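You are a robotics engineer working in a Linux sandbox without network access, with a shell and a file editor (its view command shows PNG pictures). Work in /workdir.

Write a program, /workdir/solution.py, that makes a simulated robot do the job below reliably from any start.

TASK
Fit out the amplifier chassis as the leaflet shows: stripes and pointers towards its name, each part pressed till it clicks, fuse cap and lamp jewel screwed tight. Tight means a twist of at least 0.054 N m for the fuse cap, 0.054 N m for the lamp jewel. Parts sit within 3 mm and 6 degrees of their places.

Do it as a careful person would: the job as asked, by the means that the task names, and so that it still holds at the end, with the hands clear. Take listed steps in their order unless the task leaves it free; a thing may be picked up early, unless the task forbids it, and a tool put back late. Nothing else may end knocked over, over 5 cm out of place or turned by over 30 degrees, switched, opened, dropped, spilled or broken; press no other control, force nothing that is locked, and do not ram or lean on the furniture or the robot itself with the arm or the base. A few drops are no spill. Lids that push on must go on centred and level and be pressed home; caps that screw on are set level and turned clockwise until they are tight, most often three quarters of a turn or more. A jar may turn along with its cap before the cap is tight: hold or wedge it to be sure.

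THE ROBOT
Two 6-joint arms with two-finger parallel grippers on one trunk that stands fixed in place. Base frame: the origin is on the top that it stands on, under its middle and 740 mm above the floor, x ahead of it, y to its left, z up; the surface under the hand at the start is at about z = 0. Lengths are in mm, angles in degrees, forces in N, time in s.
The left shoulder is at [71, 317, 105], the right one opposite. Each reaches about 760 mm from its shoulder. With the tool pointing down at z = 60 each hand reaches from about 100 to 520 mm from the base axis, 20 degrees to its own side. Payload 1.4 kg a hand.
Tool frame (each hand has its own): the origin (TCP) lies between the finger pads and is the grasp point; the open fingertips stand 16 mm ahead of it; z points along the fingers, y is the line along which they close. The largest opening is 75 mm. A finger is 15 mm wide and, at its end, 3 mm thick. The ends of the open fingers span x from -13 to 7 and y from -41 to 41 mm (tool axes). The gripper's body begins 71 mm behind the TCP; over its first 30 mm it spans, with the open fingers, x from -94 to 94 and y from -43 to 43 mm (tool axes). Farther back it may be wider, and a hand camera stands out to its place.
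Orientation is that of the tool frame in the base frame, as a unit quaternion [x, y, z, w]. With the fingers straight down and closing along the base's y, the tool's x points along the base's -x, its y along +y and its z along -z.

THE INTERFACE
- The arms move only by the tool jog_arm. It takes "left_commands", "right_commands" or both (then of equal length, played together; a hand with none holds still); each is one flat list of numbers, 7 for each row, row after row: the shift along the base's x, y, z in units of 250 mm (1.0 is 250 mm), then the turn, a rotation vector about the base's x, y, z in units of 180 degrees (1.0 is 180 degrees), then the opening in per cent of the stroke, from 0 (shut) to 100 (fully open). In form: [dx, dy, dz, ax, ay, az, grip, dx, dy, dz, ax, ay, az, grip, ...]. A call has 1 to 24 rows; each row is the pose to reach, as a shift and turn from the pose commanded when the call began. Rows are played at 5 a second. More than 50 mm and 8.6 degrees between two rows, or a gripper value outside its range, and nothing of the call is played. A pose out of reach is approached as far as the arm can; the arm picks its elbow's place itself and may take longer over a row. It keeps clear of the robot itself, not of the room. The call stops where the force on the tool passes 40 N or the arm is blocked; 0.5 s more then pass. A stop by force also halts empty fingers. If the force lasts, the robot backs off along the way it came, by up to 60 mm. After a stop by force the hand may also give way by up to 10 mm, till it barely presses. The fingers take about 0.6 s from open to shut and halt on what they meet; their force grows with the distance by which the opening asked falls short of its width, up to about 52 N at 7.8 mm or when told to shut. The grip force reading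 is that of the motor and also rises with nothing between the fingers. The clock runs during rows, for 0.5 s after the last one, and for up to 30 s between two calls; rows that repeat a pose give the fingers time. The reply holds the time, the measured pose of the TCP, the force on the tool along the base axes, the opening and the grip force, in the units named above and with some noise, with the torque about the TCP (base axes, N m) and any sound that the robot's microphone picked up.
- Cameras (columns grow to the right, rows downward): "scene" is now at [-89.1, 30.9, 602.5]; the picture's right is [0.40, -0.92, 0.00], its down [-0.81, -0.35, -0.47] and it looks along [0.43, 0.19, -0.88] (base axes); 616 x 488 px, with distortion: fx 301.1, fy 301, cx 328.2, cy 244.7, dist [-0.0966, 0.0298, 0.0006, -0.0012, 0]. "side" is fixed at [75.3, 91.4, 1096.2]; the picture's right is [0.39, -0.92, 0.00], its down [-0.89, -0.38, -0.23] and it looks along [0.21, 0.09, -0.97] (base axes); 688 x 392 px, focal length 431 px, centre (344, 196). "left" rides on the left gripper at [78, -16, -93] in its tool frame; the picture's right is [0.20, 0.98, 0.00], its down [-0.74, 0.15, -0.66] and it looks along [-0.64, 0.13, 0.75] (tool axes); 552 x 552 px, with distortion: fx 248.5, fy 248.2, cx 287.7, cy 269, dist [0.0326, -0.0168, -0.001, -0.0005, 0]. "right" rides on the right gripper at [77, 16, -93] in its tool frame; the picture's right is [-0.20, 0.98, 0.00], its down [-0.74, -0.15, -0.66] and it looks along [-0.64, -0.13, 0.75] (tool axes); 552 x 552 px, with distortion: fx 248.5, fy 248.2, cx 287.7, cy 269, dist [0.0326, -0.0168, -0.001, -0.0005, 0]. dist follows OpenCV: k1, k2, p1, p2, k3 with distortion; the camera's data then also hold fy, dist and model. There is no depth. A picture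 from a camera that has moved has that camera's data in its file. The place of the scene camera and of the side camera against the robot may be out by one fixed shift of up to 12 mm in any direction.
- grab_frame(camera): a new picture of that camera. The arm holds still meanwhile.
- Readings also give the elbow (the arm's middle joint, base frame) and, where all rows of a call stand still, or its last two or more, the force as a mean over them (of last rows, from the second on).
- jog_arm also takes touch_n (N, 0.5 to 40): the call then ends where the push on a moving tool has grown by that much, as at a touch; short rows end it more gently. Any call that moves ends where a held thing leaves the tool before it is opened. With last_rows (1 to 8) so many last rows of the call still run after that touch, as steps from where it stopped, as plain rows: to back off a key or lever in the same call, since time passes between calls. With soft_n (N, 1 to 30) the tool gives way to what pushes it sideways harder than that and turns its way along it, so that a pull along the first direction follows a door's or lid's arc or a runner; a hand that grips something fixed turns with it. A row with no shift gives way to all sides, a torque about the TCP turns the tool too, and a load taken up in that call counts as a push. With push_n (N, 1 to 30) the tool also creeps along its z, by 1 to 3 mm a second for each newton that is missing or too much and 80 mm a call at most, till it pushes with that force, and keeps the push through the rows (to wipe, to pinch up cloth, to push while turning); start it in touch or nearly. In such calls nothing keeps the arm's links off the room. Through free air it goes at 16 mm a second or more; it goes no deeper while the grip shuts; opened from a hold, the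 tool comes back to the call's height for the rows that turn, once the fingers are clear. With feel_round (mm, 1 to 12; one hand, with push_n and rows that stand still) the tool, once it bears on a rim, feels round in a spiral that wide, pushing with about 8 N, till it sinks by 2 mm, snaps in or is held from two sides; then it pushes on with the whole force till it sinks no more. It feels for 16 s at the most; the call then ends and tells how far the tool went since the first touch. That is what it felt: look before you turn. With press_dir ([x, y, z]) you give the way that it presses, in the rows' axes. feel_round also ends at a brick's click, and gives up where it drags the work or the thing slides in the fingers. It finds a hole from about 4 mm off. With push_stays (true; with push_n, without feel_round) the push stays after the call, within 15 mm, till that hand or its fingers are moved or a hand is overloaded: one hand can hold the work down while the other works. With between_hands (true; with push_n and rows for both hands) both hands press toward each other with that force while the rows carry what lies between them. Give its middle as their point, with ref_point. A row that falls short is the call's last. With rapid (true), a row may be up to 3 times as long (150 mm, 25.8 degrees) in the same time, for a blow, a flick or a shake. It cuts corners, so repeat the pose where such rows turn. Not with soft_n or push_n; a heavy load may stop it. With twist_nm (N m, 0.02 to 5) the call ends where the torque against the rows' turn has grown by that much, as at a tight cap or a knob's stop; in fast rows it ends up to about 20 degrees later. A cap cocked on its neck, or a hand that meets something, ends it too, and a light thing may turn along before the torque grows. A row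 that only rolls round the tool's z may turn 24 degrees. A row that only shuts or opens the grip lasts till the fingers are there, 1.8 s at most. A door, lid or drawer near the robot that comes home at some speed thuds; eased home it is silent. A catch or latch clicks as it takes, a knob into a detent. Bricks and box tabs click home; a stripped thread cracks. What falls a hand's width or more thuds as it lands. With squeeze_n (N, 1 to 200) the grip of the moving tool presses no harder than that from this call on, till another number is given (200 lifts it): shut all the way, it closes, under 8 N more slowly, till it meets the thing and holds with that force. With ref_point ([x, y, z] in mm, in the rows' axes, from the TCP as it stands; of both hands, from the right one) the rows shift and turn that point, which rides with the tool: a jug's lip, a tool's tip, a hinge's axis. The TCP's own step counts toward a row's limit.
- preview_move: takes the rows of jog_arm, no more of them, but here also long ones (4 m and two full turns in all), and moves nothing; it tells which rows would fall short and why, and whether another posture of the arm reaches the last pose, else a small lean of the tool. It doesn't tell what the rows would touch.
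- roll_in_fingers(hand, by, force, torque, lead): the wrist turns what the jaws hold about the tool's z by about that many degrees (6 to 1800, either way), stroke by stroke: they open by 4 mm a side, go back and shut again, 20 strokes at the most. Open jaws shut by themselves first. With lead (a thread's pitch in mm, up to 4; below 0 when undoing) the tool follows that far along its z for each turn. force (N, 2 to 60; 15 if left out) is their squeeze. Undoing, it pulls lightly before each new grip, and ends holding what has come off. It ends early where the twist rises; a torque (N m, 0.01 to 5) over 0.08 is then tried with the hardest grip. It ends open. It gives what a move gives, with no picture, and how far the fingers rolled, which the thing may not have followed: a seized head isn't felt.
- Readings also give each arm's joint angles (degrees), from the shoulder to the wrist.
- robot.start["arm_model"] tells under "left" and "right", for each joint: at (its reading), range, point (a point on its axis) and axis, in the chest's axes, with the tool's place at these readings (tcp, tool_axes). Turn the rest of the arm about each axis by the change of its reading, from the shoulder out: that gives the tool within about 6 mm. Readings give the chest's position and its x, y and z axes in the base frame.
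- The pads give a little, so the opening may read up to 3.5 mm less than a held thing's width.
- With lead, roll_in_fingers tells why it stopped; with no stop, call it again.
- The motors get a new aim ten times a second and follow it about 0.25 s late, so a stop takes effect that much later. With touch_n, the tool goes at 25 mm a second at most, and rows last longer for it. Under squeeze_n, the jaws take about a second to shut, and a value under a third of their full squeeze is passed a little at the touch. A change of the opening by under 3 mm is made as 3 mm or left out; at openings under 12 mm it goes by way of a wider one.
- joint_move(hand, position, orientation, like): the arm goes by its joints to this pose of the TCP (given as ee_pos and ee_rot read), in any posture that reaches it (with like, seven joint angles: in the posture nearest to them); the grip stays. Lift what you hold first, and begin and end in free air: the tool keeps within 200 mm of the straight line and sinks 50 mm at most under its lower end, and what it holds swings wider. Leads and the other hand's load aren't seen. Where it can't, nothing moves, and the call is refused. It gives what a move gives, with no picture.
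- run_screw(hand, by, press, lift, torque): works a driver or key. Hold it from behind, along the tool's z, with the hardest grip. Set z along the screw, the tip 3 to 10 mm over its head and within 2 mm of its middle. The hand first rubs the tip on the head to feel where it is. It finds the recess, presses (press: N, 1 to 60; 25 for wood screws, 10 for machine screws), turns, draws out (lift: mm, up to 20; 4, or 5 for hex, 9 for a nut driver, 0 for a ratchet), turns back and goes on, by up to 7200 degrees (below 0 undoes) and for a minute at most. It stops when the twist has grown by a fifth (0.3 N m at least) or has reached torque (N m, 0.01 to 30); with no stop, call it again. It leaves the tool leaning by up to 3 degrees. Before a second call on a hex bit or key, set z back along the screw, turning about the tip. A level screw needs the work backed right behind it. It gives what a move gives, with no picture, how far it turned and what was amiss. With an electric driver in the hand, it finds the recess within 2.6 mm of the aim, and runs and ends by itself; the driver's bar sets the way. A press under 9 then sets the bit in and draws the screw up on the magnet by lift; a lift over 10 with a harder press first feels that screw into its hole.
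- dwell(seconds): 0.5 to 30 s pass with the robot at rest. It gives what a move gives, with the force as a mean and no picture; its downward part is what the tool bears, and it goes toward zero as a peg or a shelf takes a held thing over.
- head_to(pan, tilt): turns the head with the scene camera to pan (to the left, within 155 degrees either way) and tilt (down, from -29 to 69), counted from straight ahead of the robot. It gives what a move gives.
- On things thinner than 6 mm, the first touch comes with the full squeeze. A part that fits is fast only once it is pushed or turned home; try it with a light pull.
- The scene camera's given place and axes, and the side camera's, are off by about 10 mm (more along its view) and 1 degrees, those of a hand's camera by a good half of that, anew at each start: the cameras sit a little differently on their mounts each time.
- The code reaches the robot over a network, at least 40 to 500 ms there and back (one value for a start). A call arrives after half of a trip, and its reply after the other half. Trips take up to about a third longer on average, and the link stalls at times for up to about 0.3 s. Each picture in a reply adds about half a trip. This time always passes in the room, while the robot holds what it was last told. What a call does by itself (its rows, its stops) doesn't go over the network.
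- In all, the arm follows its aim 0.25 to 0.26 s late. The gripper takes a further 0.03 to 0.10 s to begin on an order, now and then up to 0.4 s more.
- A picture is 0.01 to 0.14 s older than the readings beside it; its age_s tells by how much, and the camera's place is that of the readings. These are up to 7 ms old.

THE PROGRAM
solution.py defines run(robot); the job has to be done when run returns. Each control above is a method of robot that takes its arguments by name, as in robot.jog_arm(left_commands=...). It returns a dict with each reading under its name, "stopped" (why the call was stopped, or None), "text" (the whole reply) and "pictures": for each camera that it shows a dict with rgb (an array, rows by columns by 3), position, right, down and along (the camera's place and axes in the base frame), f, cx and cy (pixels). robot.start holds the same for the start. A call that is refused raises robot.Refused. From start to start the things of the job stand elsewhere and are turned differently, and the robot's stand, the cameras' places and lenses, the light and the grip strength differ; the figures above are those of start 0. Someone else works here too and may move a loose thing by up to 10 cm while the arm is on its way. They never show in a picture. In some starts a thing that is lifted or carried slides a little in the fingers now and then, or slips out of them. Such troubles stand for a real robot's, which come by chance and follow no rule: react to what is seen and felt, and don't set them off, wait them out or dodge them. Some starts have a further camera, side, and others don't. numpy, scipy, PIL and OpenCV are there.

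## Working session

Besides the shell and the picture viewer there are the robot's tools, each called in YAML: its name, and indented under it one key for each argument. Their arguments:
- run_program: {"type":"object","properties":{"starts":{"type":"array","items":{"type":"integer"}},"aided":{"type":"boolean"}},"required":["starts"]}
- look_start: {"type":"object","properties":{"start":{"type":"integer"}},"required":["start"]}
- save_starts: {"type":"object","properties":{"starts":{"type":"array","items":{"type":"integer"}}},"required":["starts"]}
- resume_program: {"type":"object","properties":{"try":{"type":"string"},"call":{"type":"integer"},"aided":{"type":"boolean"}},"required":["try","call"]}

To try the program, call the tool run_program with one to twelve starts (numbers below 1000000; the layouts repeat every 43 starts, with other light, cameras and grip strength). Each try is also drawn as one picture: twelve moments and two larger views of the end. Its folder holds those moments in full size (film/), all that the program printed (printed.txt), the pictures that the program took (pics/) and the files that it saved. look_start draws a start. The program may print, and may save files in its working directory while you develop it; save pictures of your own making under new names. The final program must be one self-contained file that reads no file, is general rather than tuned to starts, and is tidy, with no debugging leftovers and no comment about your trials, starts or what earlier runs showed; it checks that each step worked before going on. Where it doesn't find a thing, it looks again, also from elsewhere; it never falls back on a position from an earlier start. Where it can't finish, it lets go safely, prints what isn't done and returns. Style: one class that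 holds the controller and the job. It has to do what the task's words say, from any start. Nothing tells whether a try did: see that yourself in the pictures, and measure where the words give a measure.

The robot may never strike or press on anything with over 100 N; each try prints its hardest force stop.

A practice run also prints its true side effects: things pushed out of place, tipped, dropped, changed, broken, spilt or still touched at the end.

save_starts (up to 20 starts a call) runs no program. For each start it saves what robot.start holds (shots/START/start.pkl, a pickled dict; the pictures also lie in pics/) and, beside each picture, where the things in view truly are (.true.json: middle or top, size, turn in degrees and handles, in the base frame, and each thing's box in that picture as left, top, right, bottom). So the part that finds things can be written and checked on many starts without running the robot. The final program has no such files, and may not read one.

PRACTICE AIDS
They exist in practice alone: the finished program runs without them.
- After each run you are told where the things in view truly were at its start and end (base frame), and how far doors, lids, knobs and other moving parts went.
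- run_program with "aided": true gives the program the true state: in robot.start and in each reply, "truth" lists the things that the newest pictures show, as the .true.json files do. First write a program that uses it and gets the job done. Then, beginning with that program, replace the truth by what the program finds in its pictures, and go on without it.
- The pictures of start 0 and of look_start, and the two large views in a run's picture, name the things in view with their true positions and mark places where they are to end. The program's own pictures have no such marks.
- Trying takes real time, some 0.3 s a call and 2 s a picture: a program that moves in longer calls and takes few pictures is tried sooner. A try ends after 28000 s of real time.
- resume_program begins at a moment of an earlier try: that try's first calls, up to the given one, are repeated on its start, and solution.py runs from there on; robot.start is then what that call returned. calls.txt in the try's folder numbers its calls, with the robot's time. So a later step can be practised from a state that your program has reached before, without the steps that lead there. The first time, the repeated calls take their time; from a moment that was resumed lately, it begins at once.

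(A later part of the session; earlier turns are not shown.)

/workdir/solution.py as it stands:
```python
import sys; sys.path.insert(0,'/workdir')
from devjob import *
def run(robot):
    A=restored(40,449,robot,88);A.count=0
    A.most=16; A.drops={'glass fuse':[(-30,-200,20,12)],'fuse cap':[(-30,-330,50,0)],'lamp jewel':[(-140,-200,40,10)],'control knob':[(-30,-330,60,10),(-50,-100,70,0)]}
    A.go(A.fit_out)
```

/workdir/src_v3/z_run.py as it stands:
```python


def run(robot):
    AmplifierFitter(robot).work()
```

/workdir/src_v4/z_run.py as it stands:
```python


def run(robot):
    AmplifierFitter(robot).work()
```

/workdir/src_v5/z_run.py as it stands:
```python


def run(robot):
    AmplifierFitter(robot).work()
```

```bash
cd /workdir && ls && wc -l src/*.py && cat full.sh && cat sm.sh && cat lg.sh
```

```text
__pycache__
build.py
close.pkl
core.py
data.pkl
dev.py
devfit.py
devjob.py
ed.py
err.py
fake.py
fing.py
fm.pkl
full.sh
fuse.pkl
fuse2.pkl
held.pkl
hyp.pkl
kin0.py
knobs.pkl
lab.py
lg.sh
log.txt
lying.pkl
marks.py
mkclose.py
mkdata.py
mkfuse.py
mkheld.py
mkknob.py
mklying.py
mkpairs.py
mont.py
pairs.pkl
pics
poses6.pkl
prof.pkl
prof.py
prof2.py
res.sh
runs
rv.py
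sfm.pkl
sfm.py
shots
show.sh
sm.sh
solution.py
src
src_v1
src_v2
src_v3
src_v4
src_v5
st
start0
stripes.pkl
t1.py
t10.py
t11.py
t12.py
t2.py
t20.py
t21.py
t22.py
t23.py
t24.py
t25.py
t26.py
t27.py
t28.py
t29.py
t3.py
t30.py
t31.py
t32.py
t33.py
t34.py
t35.py
t36.py
t37.py
t38.py
t4.py
t40.py
t41.py
t42.py
t43.py
t44.py
t45.py
t46.py
t47.py
t5.py
t6.py
t7.py
t8.py
t9.py
tab.py
tab2.py
tfuse.py
theld.py
theld2.log
theld2.py
tknob.py
tpairs.py
tplan.py
tstripe.py
v
views6.pkl
vis.py
    15 src/a_head.py
    71 src/b_const.py
   105 src/b_kinds.py
   489 src/c_math.py
   222 src/d_class.py
   141 src/e_plan.py
   287 src/f_see.py
   325 src/g_find.py
   148 src/h_move.py
   260 src/i_hand.py
   156 src/j_job.py
     4 src/z_run.py
  2223 total
#!/bin/bash
cat > /workdir/solution.py <<F
import sys; sys.path.insert(0,'/workdir')
from devjob import *
def run(robot):
    A=Dev(robot)
    ${1:-pass}
    A.go(A.work)
F
#!/bin/bash
# one line a start: setbacks and other notable events
for d in /workdir/runs/${1}_start${2:-*}; do b=$(basename $d); echo "== $b $(tail -1 $d/log.txt)"; ./lg.sh $b$ 2>/dev/null | grep -E "SETB|SLID|Traceback|Error|left the|thud|press False" | awk '{$2="";print}' | sed 's/SETBACK //; s/held \(.*\) at .*SLID/\1 SLID/; s/ marks.*//; s/press False.*/pF/' | cut -c1-${W:-70} | tr '\n' ';' | cut -c1-${T:-900}; echo; done
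#!/bin/bash
d=$(ls -d /workdir/runs/* | grep "runs/${1:-}" | tail -1); sed 's/ wob .*//; s/preamp valve/pre/; s/valve shield/shield/; s/control knob/knob/; s/filter capacitor/cap/; s/rectifier valve/rect/; s/power valve/power/; s/glass fuse/fuse/; s/lamp jewel/jewel/; s/measure/m/; s/  */ /g; s/ tilt 0.[01] / /;s/true yaw/T/; s/-0\.0/0/g; s/\.0\b//g' $d/log.txt | cut -c1-${W:-200}
```

```bash
cd /workdir && cat devjob.py && cat build.py && cat res.sh
```

```text
"""development subclass: logs, compares with the truth, writes checkpoints"""
import sys; sys.path.insert(0,'/workdir')
from core import *
import core,pickle,time,traceback,os,glob
np.set_printoptions(precision=1,suppress=True,linewidth=200)
HT=dict(zip(KINDS,(74,88,98,58,64,32,20,25,20)))
class Proxy:
    def __init__(s,robot,n=0): s.r=robot;s.n=n;s.start=robot.start;s.Refused=robot.Refused
    def __getattr__(s,k):
        f=getattr(s.r,k)
        def call(**a):
            s.n+=1
            return f(**a)
        return call
def f1(a): return '['+' '.join(f'{x:.1f}' for x in np.ravel(a))+']'
class Dev(AmplifierFitter):
    SKIP=('robot','reply','log','file','t0','truth','stop_after')
    def __init__(s,robot,n=0):
        s.setup();super().__init__(Proxy(robot,n))
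    def setup(s):
        s.log=[];s.t0=time.process_time();s.truth=None;s.file=open('log.txt','w',buffering=1);s.stop_after=None
    def say(s,*a): print(f'{s.robot.n:4d} {s.reply["time_s"]:5.0f}s',*a,file=s.file)
    def grab(s,camera):
        r=s.robot.grab_frame(camera=camera);v=s.make_view(r['pictures'][camera]);v.truth=s.truth=r.get('truth');v.camera=camera;v.call=s.robot.n
        return v
    def locate(s,part,views=()):
        s.say('LOCATE',part.kind.name,f1(carry(inverse(s.chassis),[part.last[:3,3]])));super().locate(part,views)
    def best_match(s,part,*a):
        r=super().best_match(part,*a);s.say('  match',s.describe(part,r) if r is not None else None);return r
    def steady_view(s,h):
        v=super().steady_view(h);s.keep(v);return v
    def keep(s,v):
        w={k:x for k,x in vars(v).items() if k not in('gradients','grey','rgb','free','tints','open')}
        w['places']=list(s.places);w['parts']=[(p.kind.name,p.pose,getattr(p,'sunk',0)) for p in s.parts];s.log.append(w)
    def W(s):
        c=s.chassis[:3,3];return s.chassis@shift(-(290 if c[0]<315 else 340),-round(c[1]/50)*50,-50)
    def true_of(s,part,pose=None):
        pose=part.pose if pose is None else pose
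        ts=[t for t in s.truth or () if t['name']==part.kind.name]
        if not ts or pose is None: return None
        c=carry(pose,[(0,0,HT[part.kind.name]/2)])[0]
        t=min(ts,key=lambda t:np.linalg.norm(carry(s.W(),[t['centre']])[0]-c))
        return t,c-carry(s.W(),[t['centre']])[0]
    def describe(s,part,pose=None):
        pose=part.pose if pose is None else pose
        if pose is None: return 'nowhere'
        L=inverse(s.chassis)@pose;tilt=np.degrees(np.arccos(min(1,L[2,2])))
        out=f'{part.kind.name} at {f1(L[:3,3])} yaw {heading(L[:3,0]):.1f} tilt {tilt:.1f}'
        t=s.true_of(part,pose)
        if t: out+=(f' head {heading(L[:3,2]):.0f}' if tilt>20 else '')+f' | err {f1(t[1])} true yaw {wrapped(t[0]["yaw"]+90):.0f} tilt {t[0]["tilt"]} foot {t[0]["foot_top_z"][0]-50:.0f}'
        return out
    def play(s,h,joints,**o):
        try: super().play(h,joints,**o)
        finally:
            if getattr(s,'gaps',None) is not None: s.gaps.append((s.read[h]-s.links(h,np.array(joints)[-1])[-1])[:3,3])
            for l in s.reply['text'].split('\n'):
                if 'heard' in l or 'slid' in l or 'left the' in l: s.say('   !',l[:150])
    def settle(s,hand,*a):
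        s.gaps=[]
        try: super().settle(hand,*a)
        finally:
            if len(s.gaps)>2: s.say('  settle',*map(f1,s.gaps),'q',f1(s.joints(hand)))
            s.gaps=None
    def judge(s,part,pose,views):
        r=super().judge(part,pose,views);s.last_sure='%.2f %.2f'%r[1:];return r
    def measure(s,part,views,*a):
        ok=super().measure(part,views,*a);s.say('  measure',ok,s.last_sure,s.describe(part),'known' if part.turn_known else '','marks',views[-1].marks,'wob',f1(to_step(views[-1].wobble)));return ok
    def measure_held(s,hand,view,striped):
        p=s.held[hand];g=p.in_hand
        try: super().measure_held(hand,view,striped)
        finally: s.say('  held',s.describe(p),'sup %.2f %.2f apart %.1f'%s.dbg[:3],'SLID '+f1(to_step(inverse(g)@p.in_hand)) if np.abs((g-p.in_hand)[:3,3]).max()>0.1 else '','marks',view.marks,'wob',f1(to_step(view.wobble)))
    def plan_move(s,part,seat):
        t=time.process_time();m=super().plan_move(part,seat)
        if m:
            g=m.grasp;s.say(' plan',part.kind.name,f1((inverse(s.chassis)@part.pose)[:3,3]),f'{m.hand} cost {m.cost:.1f} tilt {np.degrees(np.arccos(-g[2,2])):.0f} az {heading(g[:3,1])-90:.0f} h {g[2,3]:.0f} yaw {m.yaw}','final' if m.spot.final else 'via '+f1((inverse(s.chassis)@s.where(m.spot))[:3,3]),f'{time.process_time()-t:.1f}s')
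        else: s.say(' plan',part.kind.name,'NONE',f'{time.process_time()-t:.1f}s')
        return m
    def pick(s,m):
        s.say('PICK',m.hand,s.describe(m.part));super().pick(m);s.say('  opening',s.reply[m.hand+'_opening'])
    def put(s,hand,spot,yaw,retreat):
        p=s.held[hand];d=getattr(s,'drops',{}).get(p.kind.name)
        if d:
            x,y,z,tilt=d.pop(0);t=s.tool(hand);foot=(t@p.in_hand)[:3,3];to=carry(s.chassis,[(x,y,z)])[0];swing=heading(to-s.base[hand])-heading(foot-s.base[hand])
            t=shift(*to)@turn('z',swing)@turn('y',tilt)@shift(*-foot)@t
            s.travel(hand,s.joints_for(hand,t));s.say('DROP',p.kind.name,x,y,z)
            try: s.set_opening(hand,p.kind.opening)
            finally: s.opening[hand]=0;s.set_opening(hand,0)
            raise Setback('dropped on purpose')
        s.say('PUT',f1((inverse(s.chassis)@s.where(spot))[:3,3]),f'yaw {yaw:.0f}');super().put(hand,spot,yaw,retreat)
    def lower(s,hand,tool,top,bottom):
        r=super().lower(hand,tool,top,bottom);s.say('  lower',f1(s.foot_gap(hand,s.held[hand],tool)),'F',f1(s.reply[hand+'_contact_force']));return r
    def feel_height(s,hand,spot,tool):
        r=super().feel_height(hand,spot,tool);s.say('  felt %.1f'%(r-tool[2,3]));return r
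    def foot_gap(s,hand,part,tool):
        r=super().foot_gap(hand,part,tool)
        if sys._getframe(1).f_code.co_name=='press': s.say('    gap',f1(r),'F',f1(s.reply[hand+'_contact_force']))
        return r
    def press(s,hand,part,tool):
        if getattr(s,'weak',0) and s.held[hand] and part.kind.holder is None: return False
        r=super().press(hand,part,tool);s.say('  press',r,f1(super().foot_gap(hand,part,tool)));return r
    def sight_goal(s,hand,spot,yaw):
        s.dbg_holder=None;r=super().sight_goal(hand,spot,yaw)
        if s.dbg_holder is not None: s.say('  holder %.2f'%s.dbg_holder,spot.landmark)
        return r
    def set_opening(s,h,o,**k):
        if o>0 and sys._getframe(1).f_code.co_name=='screw': s.say('   stroke',f1(np.array(sys._getframe(1).f_locals.get('moments',[]))*100),'z',f1((inverse(s.chassis)@s.tool(h))[:3,3]),'open',s.reply[h+'_opening'])
        return super().set_opening(h,o,**k)
    def advance(s,seats):
        seat=seats[0]
        pickle.dump({k:x for k,x in vars(s).items() if k not in s.SKIP},open(f'ck{s.robot.n}.pkl','wb'))
        s.say('=== seat',next(k for k,x in enumerate(s.seats) if x is seat),seat.kind.name,f'cpu {time.process_time()-s.t0:.0f}')
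        if s.stop_after is not None and s.seats[s.stop_after].done: raise SystemExit
        try: super().advance(seats)
        except Setback as e:
            s.say('SETBACK',e);s.count=getattr(s,'count',0)+1
            if s.count>getattr(s,'most',8): raise SystemExit
            raise
    def go(s,what):
        try: what()
        except SystemExit: s.say('exit')
        except Exception: s.say(traceback.format_exc());print(traceback.format_exc()[-600:])
        finally:
            s.say('done',sum(x.done for x in s.seats),f'cpu {time.process_time()-s.t0:.0f}');print('done',sum(x.done for x in s.seats))
            pickle.dump(s.log,open('views.pkl','wb'))
def rundir(run,start=None): return sorted(glob.glob(f'/workdir/runs/{run:03d}_start{"*" if start is None else start}'))[0]
def restored(run,call,robot=None,start=None):
    A=Dev.__new__(Dev);A.setup();vars(A).update(pickle.load(open(f'{rundir(run,start)}/ck{call}.pkl','rb')))
    for n,k in A.kinds.items(): vars(k).update(vars(make_kind(n,KINDS[n])))
    A.doubt=getattr(A,'doubt',0);A.trim=getattr(A,'trim',{h:np.zeros(6) for h in HANDS});A.clicked=False
    for p in A.parts:
        p.inspected=getattr(p,'inspected',False);p.trusted=getattr(p,'trusted',False);p.lay=getattr(p,'lay',False);p.rejected=getattr(p,'rejected',[]);p.shaky=getattr(p,'shaky',p.lay)
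        if np.shape(getattr(p,'last',0))==(3,): p.last=shift(*p.last)
    for h in A.holders+A.seats:
        if h.fixture: h.fixture.sunk=0
    if robot: A.robot=Proxy(robot,call);A.reply=robot.start
    else: A.robot=SimpleNamespace(n=call);A.reply={'time_s':0};A.file=sys.stdout
    return A
import glob,sys
src=''.join(open(f).read() for f in sorted(glob.glob('/workdir/src/[a-y]_*.py')))
open('/workdir/core.py','w').write(src)
if len(sys.argv)>1 and sys.argv[1]=='final':
    src=''.join(l for l in src.splitlines(True) if 'self.dbg' not in l)
    open('/workdir/solution.py','w').write(src+open('/workdir/src/z_run.py').read())
#!/bin/bash
# res.sh run call [start] [python statements]
cat > /workdir/solution.py <<F
import sys; sys.path.insert(0,'/workdir')
from devjob import *
def run(robot):
    A=restored($((10#$1)),$2,robot,${3:-None});A.count=0
    ${4:-pass}
    A.go(A.fit_out)
F
```

```bash
cd /workdir && python3 build.py && ./full.sh "A.most=12" && cat solution.py
```

```text
import sys; sys.path.insert(0,'/workdir')
from devjob import *
def run(robot):
    A=Dev(robot)
    A.most=12
    A.go(A.work)
```

run_program:
  starts: [93,94,95,96,97,98]
  aided: true

```text
start 93: the program ran to its end; ended at 2552 s after 959 calls; force stops 0; side effects: none; picture: runs/046_start93/film.png
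truly, at the start (base frame, mm): filter capacitor middle [277.0, 523.0, 21.0], turned -82.0 degrees; filter capacitor middle [290.0, 330.0, 44.0], turned -80.0 degrees; rectifier valve middle [367.0, 490.0, 56.0], turned -83.0 degrees; power valve middle [367.0, 410.0, 51.0], turned -97.0 degrees; power valve middle [367.0, 330.0, 51.0], turned -95.0 degrees; preamp valve middle [213.0, 490.0, 38.0], turned -81.0 degrees; preamp valve middle [213.0, 410.0, 38.0], turned -102.0 degrees; preamp valve middle [213.0, 330.0, 38.0], turned -82.0 degrees; valve shield middle [367.0, -130.0, 37.0], turned -83.0 degrees; valve shield middle [367.0, -210.0, 37.0], turned -91.0 degrees; valve shield middle [367.0, -290.0, 37.0], turned -95.0 degrees; control knob middle [290.0, -130.0, 15.0], turned -95.0 degrees; control knob middle [290.0, -210.0, 15.0], turned -96.0 degrees; control knob middle [290.0, -290.0, 15.0], turned -91.0 degrees; fuse cap middle [213.0, -210.0, 18.0], turned -90.0 degrees; lamp jewel middle [213.0, -290.0, 15.0], turned -90.0 degrees
truly, at the end (base frame, mm): filter capacitor middle [362.0, 131.0, 87.0], turned -89.0 degrees; filter capacitor middle [361.0, 69.0, 87.0], turned -90.0 degrees; rectifier valve middle [290.0, 208.0, 99.0], turned -90.0 degrees; power valve middle [290.0, 140.0, 94.0], turned -90.0 degrees; power valve middle [290.0, 72.0, 94.0], turned -90.0 degrees; preamp valve middle [220.0, 118.0, 81.0], turned -92.0 degrees; preamp valve middle [220.0, 170.0, 81.0], turned -90.0 degrees; preamp valve middle [220.0, 222.0, 81.0], turned -87.0 degrees; valve shield middle [220.0, 222.0, 80.0], turned -13.0 degrees; valve shield middle [220.0, 170.0, 80.0], turned -71.0 degrees; valve shield middle [220.0, 118.0, 80.0], turned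 -5.0 degrees; control knob middle [220.0, 68.0, 60.0], turned -90.0 degrees; control knob middle [220.0, 22.0, 60.0], turned -90.0 degrees; control knob middle [220.0, -24.0, 60.0], turned -90.0 degrees; fuse cap middle [286.0, 17.0, 75.0], turned 56.0 degrees; lamp jewel middle [274.0, -28.0, 61.0], turned -1.0 degrees
the chassis is fitted out
done 17

start 94: the program ran to its end; ended at 2305 s after 950 calls; force stops 0; side effects: none; picture: runs/046_start94/film.png
truly, at the start (base frame, mm): filter capacitor middle [327.0, 623.0, 21.0], turned -89.0 degrees; filter capacitor middle [340.0, 430.0, 44.0], turned -80.0 degrees; rectifier valve middle [417.0, 590.0, 56.0], turned -83.0 degrees; power valve middle [424.0, 555.0, 21.0], turned 89.0 degrees; power valve middle [417.0, 430.0, 51.0], turned -95.0 degrees; preamp valve middle [263.0, 590.0, 38.0], turned -81.0 degrees; preamp valve middle [263.0, 510.0, 38.0], turned -102.0 degrees; preamp valve middle [263.0, 430.0, 38.0], turned -82.0 degrees; valve shield middle [417.0, -30.0, 37.0], turned -83.0 degrees; valve shield middle [417.0, -110.0, 37.0], turned -91.0 degrees; valve shield middle [417.0, -190.0, 37.0], turned -95.0 degrees; control knob middle [340.0, -30.0, 15.0], turned -95.0 degrees; control knob middle [340.0, -110.0, 15.0], turned -96.0 degrees; control knob middle [340.0, -190.0, 15.0], turned -91.0 degrees; fuse cap middle [263.0, -110.0, 18.0], turned -90.0 degrees; lamp jewel middle [263.0, -190.0, 15.0], turned -90.0 degrees
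truly, at the end (base frame, mm): filter capacitor middle [412.0, 231.0, 87.0], turned -89.0 degrees; filter capacitor middle [411.0, 169.0, 87.0], turned -90.0 degrees; rectifier valve middle [340.0, 308.0, 99.0], turned -91.0 degrees; power valve middle [340.0, 240.0, 94.0], turned -89.0 degrees; power valve middle [340.0, 172.0, 94.0], turned -89.0 degrees; preamp valve middle [270.0, 218.0, 81.0], turned -91.0 degrees; preamp valve middle [270.0, 322.0, 81.0], turned -89.0 degrees; preamp valve middle [270.0, 270.0, 81.0], turned -90.0 degrees; valve shield middle [270.0, 322.0, 80.0], turned -163.0 degrees; valve shield middle [270.0, 270.0, 80.0], turned 10.0 degrees; valve shield middle [270.0, 218.0, 80.0], turned -34.0 degrees; control knob middle [270.0, 168.0, 60.0], turned -91.0 degrees; control knob middle [270.0, 122.0, 60.0], turned -90.0 degrees; control knob middle [270.0, 76.0, 60.0], turned -89.0 degrees; fuse cap middle [336.0, 117.0, 75.0], turned 90.0 degrees; lamp jewel middle [324.0, 72.0, 61.0], turned -40.0 degrees
the chassis is fitted out
done 17

start 95: the program ran to its end; ended at 2164 s after 956 calls; force stops 0; side effects: none; picture: runs/046_start95/film.png
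truly, at the start (base frame, mm): filter capacitor middle [298.0, 573.0, 21.0], turned -89.0 degrees; filter capacitor middle [286.0, 380.0, 44.0], turned -80.0 degrees; rectifier valve middle [362.0, 540.0, 56.0], turned -83.0 degrees; power valve middle [362.0, 460.0, 51.0], turned -96.0 degrees; power valve middle [363.0, 380.0, 51.0], turned -95.0 degrees; preamp valve middle [208.0, 540.0, 38.0], turned -81.0 degrees; preamp valve middle [208.0, 460.0, 38.0], turned -102.0 degrees; preamp valve middle [209.0, 380.0, 38.0], turned -82.0 degrees; valve shield middle [367.0, -80.0, 37.0], turned -83.0 degrees; valve shield middle [367.0, -160.0, 37.0], turned -91.0 degrees; valve shield middle [367.0, -240.0, 37.0], turned -95.0 degrees; control knob middle [290.0, -80.0, 15.0], turned -95.0 degrees; control knob middle [290.0, -160.0, 15.0], turned -96.0 degrees; control knob middle [290.0, -240.0, 15.0], turned -91.0 degrees; fuse cap middle [213.0, -160.0, 18.0], turned -90.0 degrees; lamp jewel middle [213.0, -240.0, 15.0], turned -90.0 degrees
truly, at the end (base frame, mm): filter capacitor middle [362.0, 181.0, 87.0], turned -90.0 degrees; filter capacitor middle [362.0, 119.0, 87.0], turned -90.0 degrees; rectifier valve middle [291.0, 258.0, 99.0], turned -90.0 degrees; power valve middle [290.0, 190.0, 94.0], turned -90.0 degrees; power valve middle [290.0, 122.0, 94.0], turned -89.0 degrees; preamp valve middle [220.0, 168.0, 81.0], turned -90.0 degrees; preamp valve middle [220.0, 220.0, 81.0], turned -92.0 degrees; preamp valve middle [220.0, 272.0, 81.0], turned -91.0 degrees; valve shield middle [220.0, 272.0, 80.0], turned -22.0 degrees; valve shield middle [220.0, 220.0, 80.0], turned -120.0 degrees; valve shield middle [220.0, 168.0, 80.0], turned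 -134.0 degrees; control knob middle [220.0, 118.0, 60.0], turned -91.0 degrees; control knob middle [220.0, 72.0, 60.0], turned -90.0 degrees; control knob middle [220.0, 26.0, 60.0], turned -91.0 degrees; fuse cap middle [286.0, 67.0, 75.0], turned 91.0 degrees; lamp jewel middle [274.0, 22.0, 61.0], turned -130.0 degrees
the left hand is caught on something
the left hand is caught on something
the left hand is caught on something
the left hand is caught on something
the left hand is caught on something
the chassis is fitted out
done 17

start 96: the program ran to its end; ended at 2637 s after 1096 calls; force stops 0; side effects: none; picture: runs/046_start96/film.png
truly, at the start (base frame, mm): filter capacitor middle [340.0, 690.0, 44.0], turned -87.0 degrees; filter capacitor middle [340.0, 530.0, 44.0], turned -80.0 degrees; rectifier valve middle [400.0, 728.0, 25.0], turned -87.0 degrees; power valve middle [421.0, 669.0, 33.0], turned 132.0 degrees; power valve middle [417.0, 530.0, 51.0], turned -95.0 degrees; preamp valve middle [263.0, 690.0, 38.0], turned -81.0 degrees; preamp valve middle [263.0, 610.0, 38.0], turned -102.0 degrees; preamp valve middle [263.0, 530.0, 38.0], turned -82.0 degrees; valve shield middle [417.0, 70.0, 37.0], turned -83.0 degrees; valve shield middle [417.0, -10.0, 37.0], turned -91.0 degrees; valve shield middle [417.0, -90.0, 37.0], turned -95.0 degrees; control knob middle [340.0, 70.0, 15.0], turned -95.0 degrees; control knob middle [340.0, -10.0, 15.0], turned -96.0 degrees; control knob middle [340.0, -90.0, 15.0], turned -91.0 degrees; fuse cap middle [263.0, -10.0, 18.0], turned -90.0 degrees; lamp jewel middle [263.0, -90.0, 15.0], turned -90.0 degrees
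truly, at the end (base frame, mm): filter capacitor middle [412.0, 331.0, 87.0], turned -90.0 degrees; filter capacitor middle [412.0, 269.0, 87.0], turned -89.0 degrees; rectifier valve middle [340.0, 408.0, 99.0], turned -90.0 degrees; power valve middle [340.0, 340.0, 94.0], turned -90.0 degrees; power valve middle [340.0, 272.0, 94.0], turned -89.0 degrees; preamp valve middle [270.0, 370.0, 81.0], turned -88.0 degrees; preamp valve middle [270.0, 318.0, 81.0], turned -91.0 degrees; preamp valve middle [270.0, 422.0, 81.0], turned -90.0 degrees; valve shield middle [270.0, 422.0, 80.0], turned -93.0 degrees; valve shield middle [270.0, 370.0, 80.0], turned -41.0 degrees; valve shield middle [270.0, 318.0, 80.0], turned 85.0 degrees; control knob middle [270.0, 268.0, 60.0], turned -89.0 degrees; control knob middle [270.0, 222.0, 60.0], turned -90.0 degrees; control knob middle [270.0, 176.0, 60.0], turned -88.0 degrees; fuse cap middle [336.0, 217.0, 75.0], turned -89.0 degrees; lamp jewel middle [324.0, 172.0, 61.0], turned 101.0 degrees
a rectifier valve stands otherwise than it seemed
a rectifier valve is pushed aside at its place
a rectifier valve is pushed aside at its place
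a rectifier valve is pushed aside at its place
a rectifier valve is pushed aside at its place
a rectifier valve is pushed aside at its place
a rectifier valve is pushed aside at its place
a rectifier valve stands otherwise than it seemed
a fuse cap is not where it was
the chassis is fitted out
done 17

start 97: the program ran to its end; ended at 2215 s after 1017 calls; force stops 0; side effects: none; picture: runs/046_start97/film.png
truly, at the start (base frame, mm): filter capacitor middle [338.0, 678.0, 21.0], turned 90.0 degrees; filter capacitor middle [340.0, 480.0, 44.0], turned -80.0 degrees; rectifier valve middle [448.0, 573.0, 24.0], turned -159.0 degrees; power valve middle [416.0, 559.0, 51.0], turned -96.0 degrees; power valve middle [417.0, 480.0, 51.0], turned -95.0 degrees; preamp valve middle [263.0, 640.0, 38.0], turned -81.0 degrees; preamp valve middle [263.0, 560.0, 38.0], turned -102.0 degrees; preamp valve middle [263.0, 480.0, 38.0], turned -82.0 degrees; valve shield middle [417.0, 20.0, 37.0], turned -83.0 degrees; valve shield middle [417.0, -60.0, 37.0], turned -91.0 degrees; valve shield middle [417.0, -140.0, 37.0], turned -95.0 degrees; control knob middle [340.0, 20.0, 15.0], turned -95.0 degrees; control knob middle [340.0, -60.0, 15.0], turned -96.0 degrees; control knob middle [340.0, -140.0, 15.0], turned -91.0 degrees; fuse cap middle [263.0, -60.0, 18.0], turned -90.0 degrees; lamp jewel middle [263.0, -140.0, 15.0], turned -90.0 degrees
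truly, at the end (base frame, mm): filter capacitor middle [412.0, 281.0, 87.0], turned -89.0 degrees; filter capacitor middle [412.0, 219.0, 87.0], turned -90.0 degrees; rectifier valve middle [340.0, 358.0, 99.0], turned -90.0 degrees; power valve middle [340.0, 290.0, 94.0], turned -89.0 degrees; power valve middle [340.0, 222.0, 94.0], turned -89.0 degrees; preamp valve middle [270.0, 372.0, 81.0], turned -89.0 degrees; preamp valve middle [270.0, 320.0, 81.0], turned -90.0 degrees; preamp valve middle [270.0, 268.0, 81.0], turned -91.0 degrees; valve shield middle [270.0, 372.0, 80.0], turned -20.0 degrees; valve shield middle [270.0, 320.0, 80.0], turned -100.0 degrees; valve shield middle [270.0, 268.0, 80.0], turned -19.0 degrees; control knob middle [270.0, 218.0, 60.0], turned -89.0 degrees; control knob middle [270.0, 172.0, 60.0], turned -90.0 degrees; control knob middle [270.0, 126.0, 60.0], turned -89.0 degrees; fuse cap middle [336.0, 167.0, 75.0], turned -60.0 degrees; lamp jewel middle [324.0, 122.0, 61.0], turned -50.0 degrees
a filter capacitor is pushed aside at its place
the left arm was stopped: stopped in row 7 (left hand): the held thing left the tool; the commanded pose is now the measured one
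a rectifier valve stands otherwise than it seemed
the chassis is fitted out
done 17

start 98: the program ran to its end; ended at 1895 s after 784 calls; force stops 0; side effects: none; picture: runs/046_start98/film.png
truly, at the start (base frame, mm): filter capacitor middle [340.0, 590.0, 44.0], turned -87.0 degrees; filter capacitor middle [340.0, 430.0, 44.0], turned -80.0 degrees; rectifier valve middle [417.0, 590.0, 56.0], turned -83.0 degrees; power valve middle [417.0, 510.0, 51.0], turned -97.0 degrees; power valve middle [417.0, 430.0, 51.0], turned -95.0 degrees; preamp valve middle [263.0, 590.0, 38.0], turned -81.0 degrees; preamp valve middle [263.0, 510.0, 38.0], turned -102.0 degrees; preamp valve middle [263.0, 430.0, 38.0], turned -82.0 degrees; valve shield middle [417.0, -30.0, 37.0], turned -83.0 degrees; valve shield middle [417.0, -110.0, 37.0], turned -91.0 degrees; valve shield middle [417.0, -190.0, 37.0], turned -95.0 degrees; control knob middle [340.0, -30.0, 15.0], turned -95.0 degrees; control knob middle [340.0, -110.0, 15.0], turned -96.0 degrees; control knob middle [340.0, -190.0, 15.0], turned -91.0 degrees; fuse cap middle [263.0, -110.0, 18.0], turned -90.0 degrees; lamp jewel middle [263.0, -190.0, 15.0], turned -90.0 degrees
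truly, at the end (base frame, mm): filter capacitor middle [411.0, 231.0, 87.0], turned -90.0 degrees; filter capacitor middle [412.0, 169.0, 87.0], turned -90.0 degrees; rectifier valve middle [340.0, 308.0, 99.0], turned -91.0 degrees; power valve middle [340.0, 240.0, 94.0], turned -89.0 degrees; power valve middle [340.0, 172.0, 94.0], turned -90.0 degrees; preamp valve middle [270.0, 270.0, 81.0], turned -90.0 degrees; preamp valve middle [270.0, 218.0, 81.0], turned -92.0 degrees; valve shield middle [270.0, 322.0, 80.0], turned 8.0 degrees; valve shield middle [270.0, 270.0, 80.0], turned 20.0 degrees; valve shield middle [270.0, 218.0, 80.0], turned -25.0 degrees; control knob middle [270.0, 168.0, 60.0], turned -88.0 degrees; control knob middle [270.0, 122.0, 60.0], turned -90.0 degrees; control knob middle [270.0, 76.0, 60.0], turned -90.0 degrees; fuse cap middle [336.0, 117.0, 75.0], turned -49.0 degrees; lamp jewel middle [324.0, 72.0, 61.0], turned -39.0 degrees; valve tray middle [340.0, 510.0, 10.0], turned -90.0 degrees
the chassis is fitted out
done 17
```

```bash
cd /workdir && ./sm.sh 046; W=190 ./lg.sh '046_start95$' | grep -n -B14 "caught" | head -90
```

```text
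== 046_start93  959  2552s done 17 cpu 130
295  rect SLID [0.7 -0.2 2.6 0 -0.3 -0.1];

== 046_start94  950  2304s done 17 cpu 143
449  pF;

== 046_start95  956  2164s done 17 cpu 142
116  the left hand is caught on something;126  the left hand is caught on something;136  the left hand is caught on something;147  the left hand is caught on something;158  the left hand is caught on something;329  rect SLID [1.1 -0.1 3.1 0.2 -0.4 -1.2];

== 046_start96 1096  2637s done 17 cpu 180
185  power SLID [11.6 -2 1.5 -2.9 -17.5 0];308  a rect stands otherwise than it seemed;338  a rect is pushed aside at its place;351  a rect is pushed aside at its place;366  a rect is pushed aside at its place;381  a rect is pushed aside at its place;395  a rect is pushed aside at its place;408  a rect is pushed aside at its place;415  rect SLID [-6.3 -1.2 -0.9 -0.9 5.2 0];455  a rect stands otherwise than it seemed;719  a fuse cap is not where it was;

== 046_start97 1017  2215s done 17 cpu 166
145  a cap is pushed aside at its place;184  ! stopped in row 7 (left hand): the held thing left the tool; the;184  the left arm was stopped: stopped in row 7 (left hand): the held ;364  a rect stands otherwise than it seemed;533  shield SLID [0.5 0.2 -6 -0.3 -0.4 0];

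== 046_start98  784  1894s done 17 cpu 100

47- 90 204s m True 0.54 0.40 rect at [72.1 389.5 -43.1] yaw 7.3 | err [0 -0.5 -0.1] T 7 tilt 0 foot -43 known marks 0
48- 93 210s opening 37.2
49- 93 210s PUT [-4.6 230 -43] yaw 20
50- 97 221s held rect at [-4.8 229.5 -7.6] yaw 20.4 tilt 0.2 | err [-0.7 0.5 0.4] T 20 tilt 0 foot -9 sup 0.77 0.72 apart 1.1 marks 0
51- 97 221s holder 0.74 left
52- 100 227s held rect at [-4.9 230.1 -26.3] yaw 20.7 | err [0.2 0.1 0.7] T 20 tilt 0 foot -27 sup 0.73 0.68 apart 0.9 marks 0
53- 100 227s holder 0.74 left
54- 102 235s lower [2.2 -0.1 -1.1] F [-1.9 -0.8 0.7]
55- 107 241s m True 0.43 0.42 rect at [-3.4 230 -42.9] yaw 20 | err [-1.3 0 0.1] T 20 tilt 0 foot -43 known marks 2
56- 107 241s === seat 1 cap cpu 41
57- 107 241s plan cap [-31 422.3 -28.1] left cost 38.3 tilt 70 az 20 h 69 yaw 350 via [-5.7 390 -43] 0.5s
58- 107 241s PICK left cap at [-31 422.3 -28.1] yaw 1 tilt 89.8 head 1 | err [-2 0.2 1] T 1 tilt 90 foot -50
59- 111 251s m True 0.64 0.50 cap at [-31.2 423.1 -27.9] yaw -178.8 tilt 90.9 head 1 | err [-2.3 0.7 0.4] T 1 tilt 90 foot -50 marks 0
60- 116 265s settle [1.8 -1 7.4] [1.6 -0.1 6.7] [1.2 0.1 6.2] [0.9 -0.7 7.1] q [-31.1 41.7 75.9 70.8 118.7 -24.1]
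61: 116 265s SETBACK the left hand is caught on something
62- 116 265s === seat 1 cap cpu 42
63- 117 267s plan cap [-31.2 423.1 -27.9] left cost 40.5 tilt 70 az 20 h 69 yaw 350 via [-5.9 390 -43] 0.4s
64- 117 267s PICK left cap at [-31.2 423.1 -27.9] yaw -178.8 tilt 90.9 head 1 | err [-2.3 0.7 0.4] T 1 tilt 90 foot -50
65- 121 275s m True 0.63 0.50 cap at [-31.8 423.7 -28] yaw -179 tilt 91.1 head 1 | err [-2.8 1.1 0.3] T 0 tilt 90 foot -50 marks 0
66- 126 290s settle [0.8 -1.2 6.9] [0.8 -0.3 6.4] [0.7 0.1 5.9] [0.2 -0.7 7] q [-31.2 41.3 76.7 70.2 118.9 -24.7]
67: 126 290s SETBACK the left hand is caught on something
68- 126 290s === seat 1 cap cpu 44
69- 127 292s plan cap [-31.8 423.7 -28] left cost 41.6 tilt 70 az 20 h 69 yaw 340 via [-6.5 390.4 -43] 0.4s
70- 127 292s PICK left cap at [-31.8 423.7 -28] yaw -179 tilt 91.1 head 1 | err [-2.8 1.1 0.3] T 0 tilt 90 foot -50
71- 131 300s m True 0.59 0.50 cap at [-32.7 424.2 -27.8] yaw -179 tilt 91 head 1 | err [-2.7 1.6 0.6] T 0 tilt 90 foot -51 marks 0
72- 136 314s settle [0.8 -2.3 6.8] [1 -1.2 6.4] [0.6 -0.8 6] [0.2 -1.5 7.2] q [-31.2 41.3 76.6 70.5 118.7 -24.9]
73: 136 314s SETBACK the left hand is caught on something
74- 136 314s === seat 1 cap cpu 45
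75- 137 316s plan cap [-32.7 424.2 -27.8] left cost 41.5 tilt 70 az 20 h 69 yaw 0 via [-7.3 391 -43] 0.4s
76- 137 316s PICK left cap at [-32.7 424.2 -27.8] yaw -179 tilt 91 head 1 | err [-2.7 1.6 0.6] T 0 tilt 90 foot -51
77- 142 326s m True 0.59 0.50 cap at [-33.6 424.7 -27.9] yaw -179 tilt 91.3 head 1 | err [-2.6 1.2 0.3] T 0 tilt 90 foot -51 marks 0
78- 147 341s settle [2.4 0.2 8] [2.1 0.7 7.5] [2.2 1 7.1] [2.5 0.7 8.2] q [-31.2 41.9 75.7 70.8 119.5 -24.6]
79: 147 341s SETBACK the left hand is caught on something
80- 147 341s === seat 1 cap cpu 47
81- 148 343s plan cap [-33.6 424.7 -27.9] left cost 48.3 tilt 70 az 20 h 69 yaw 340 via [-8.2 391.4 -43] 2.4s
82- 148 343s PICK left cap at [-33.6 424.7 -27.9] yaw -179 tilt 91.3 head 1 | err [-2.6 1.2 0.3] T 0 tilt 90 foot -51
83- 153 355s m True 0.61 0.51 cap at [-34.2 425.3 -27.9] yaw -179.2 tilt 91.1 head 1 | err [-3.2 1.6 0.4] T 0 tilt 90 foot -51 marks 0
84- 158 369s settle [1.1 -1 7] [1.3 -0.6 6.7] [1.3 0.2 5.8] [1.9 -1 7] q [-31.5 41.3 76.5 70.3 118.4 -25.3]
85: 158 369s SETBACK the left hand is caught on something
```

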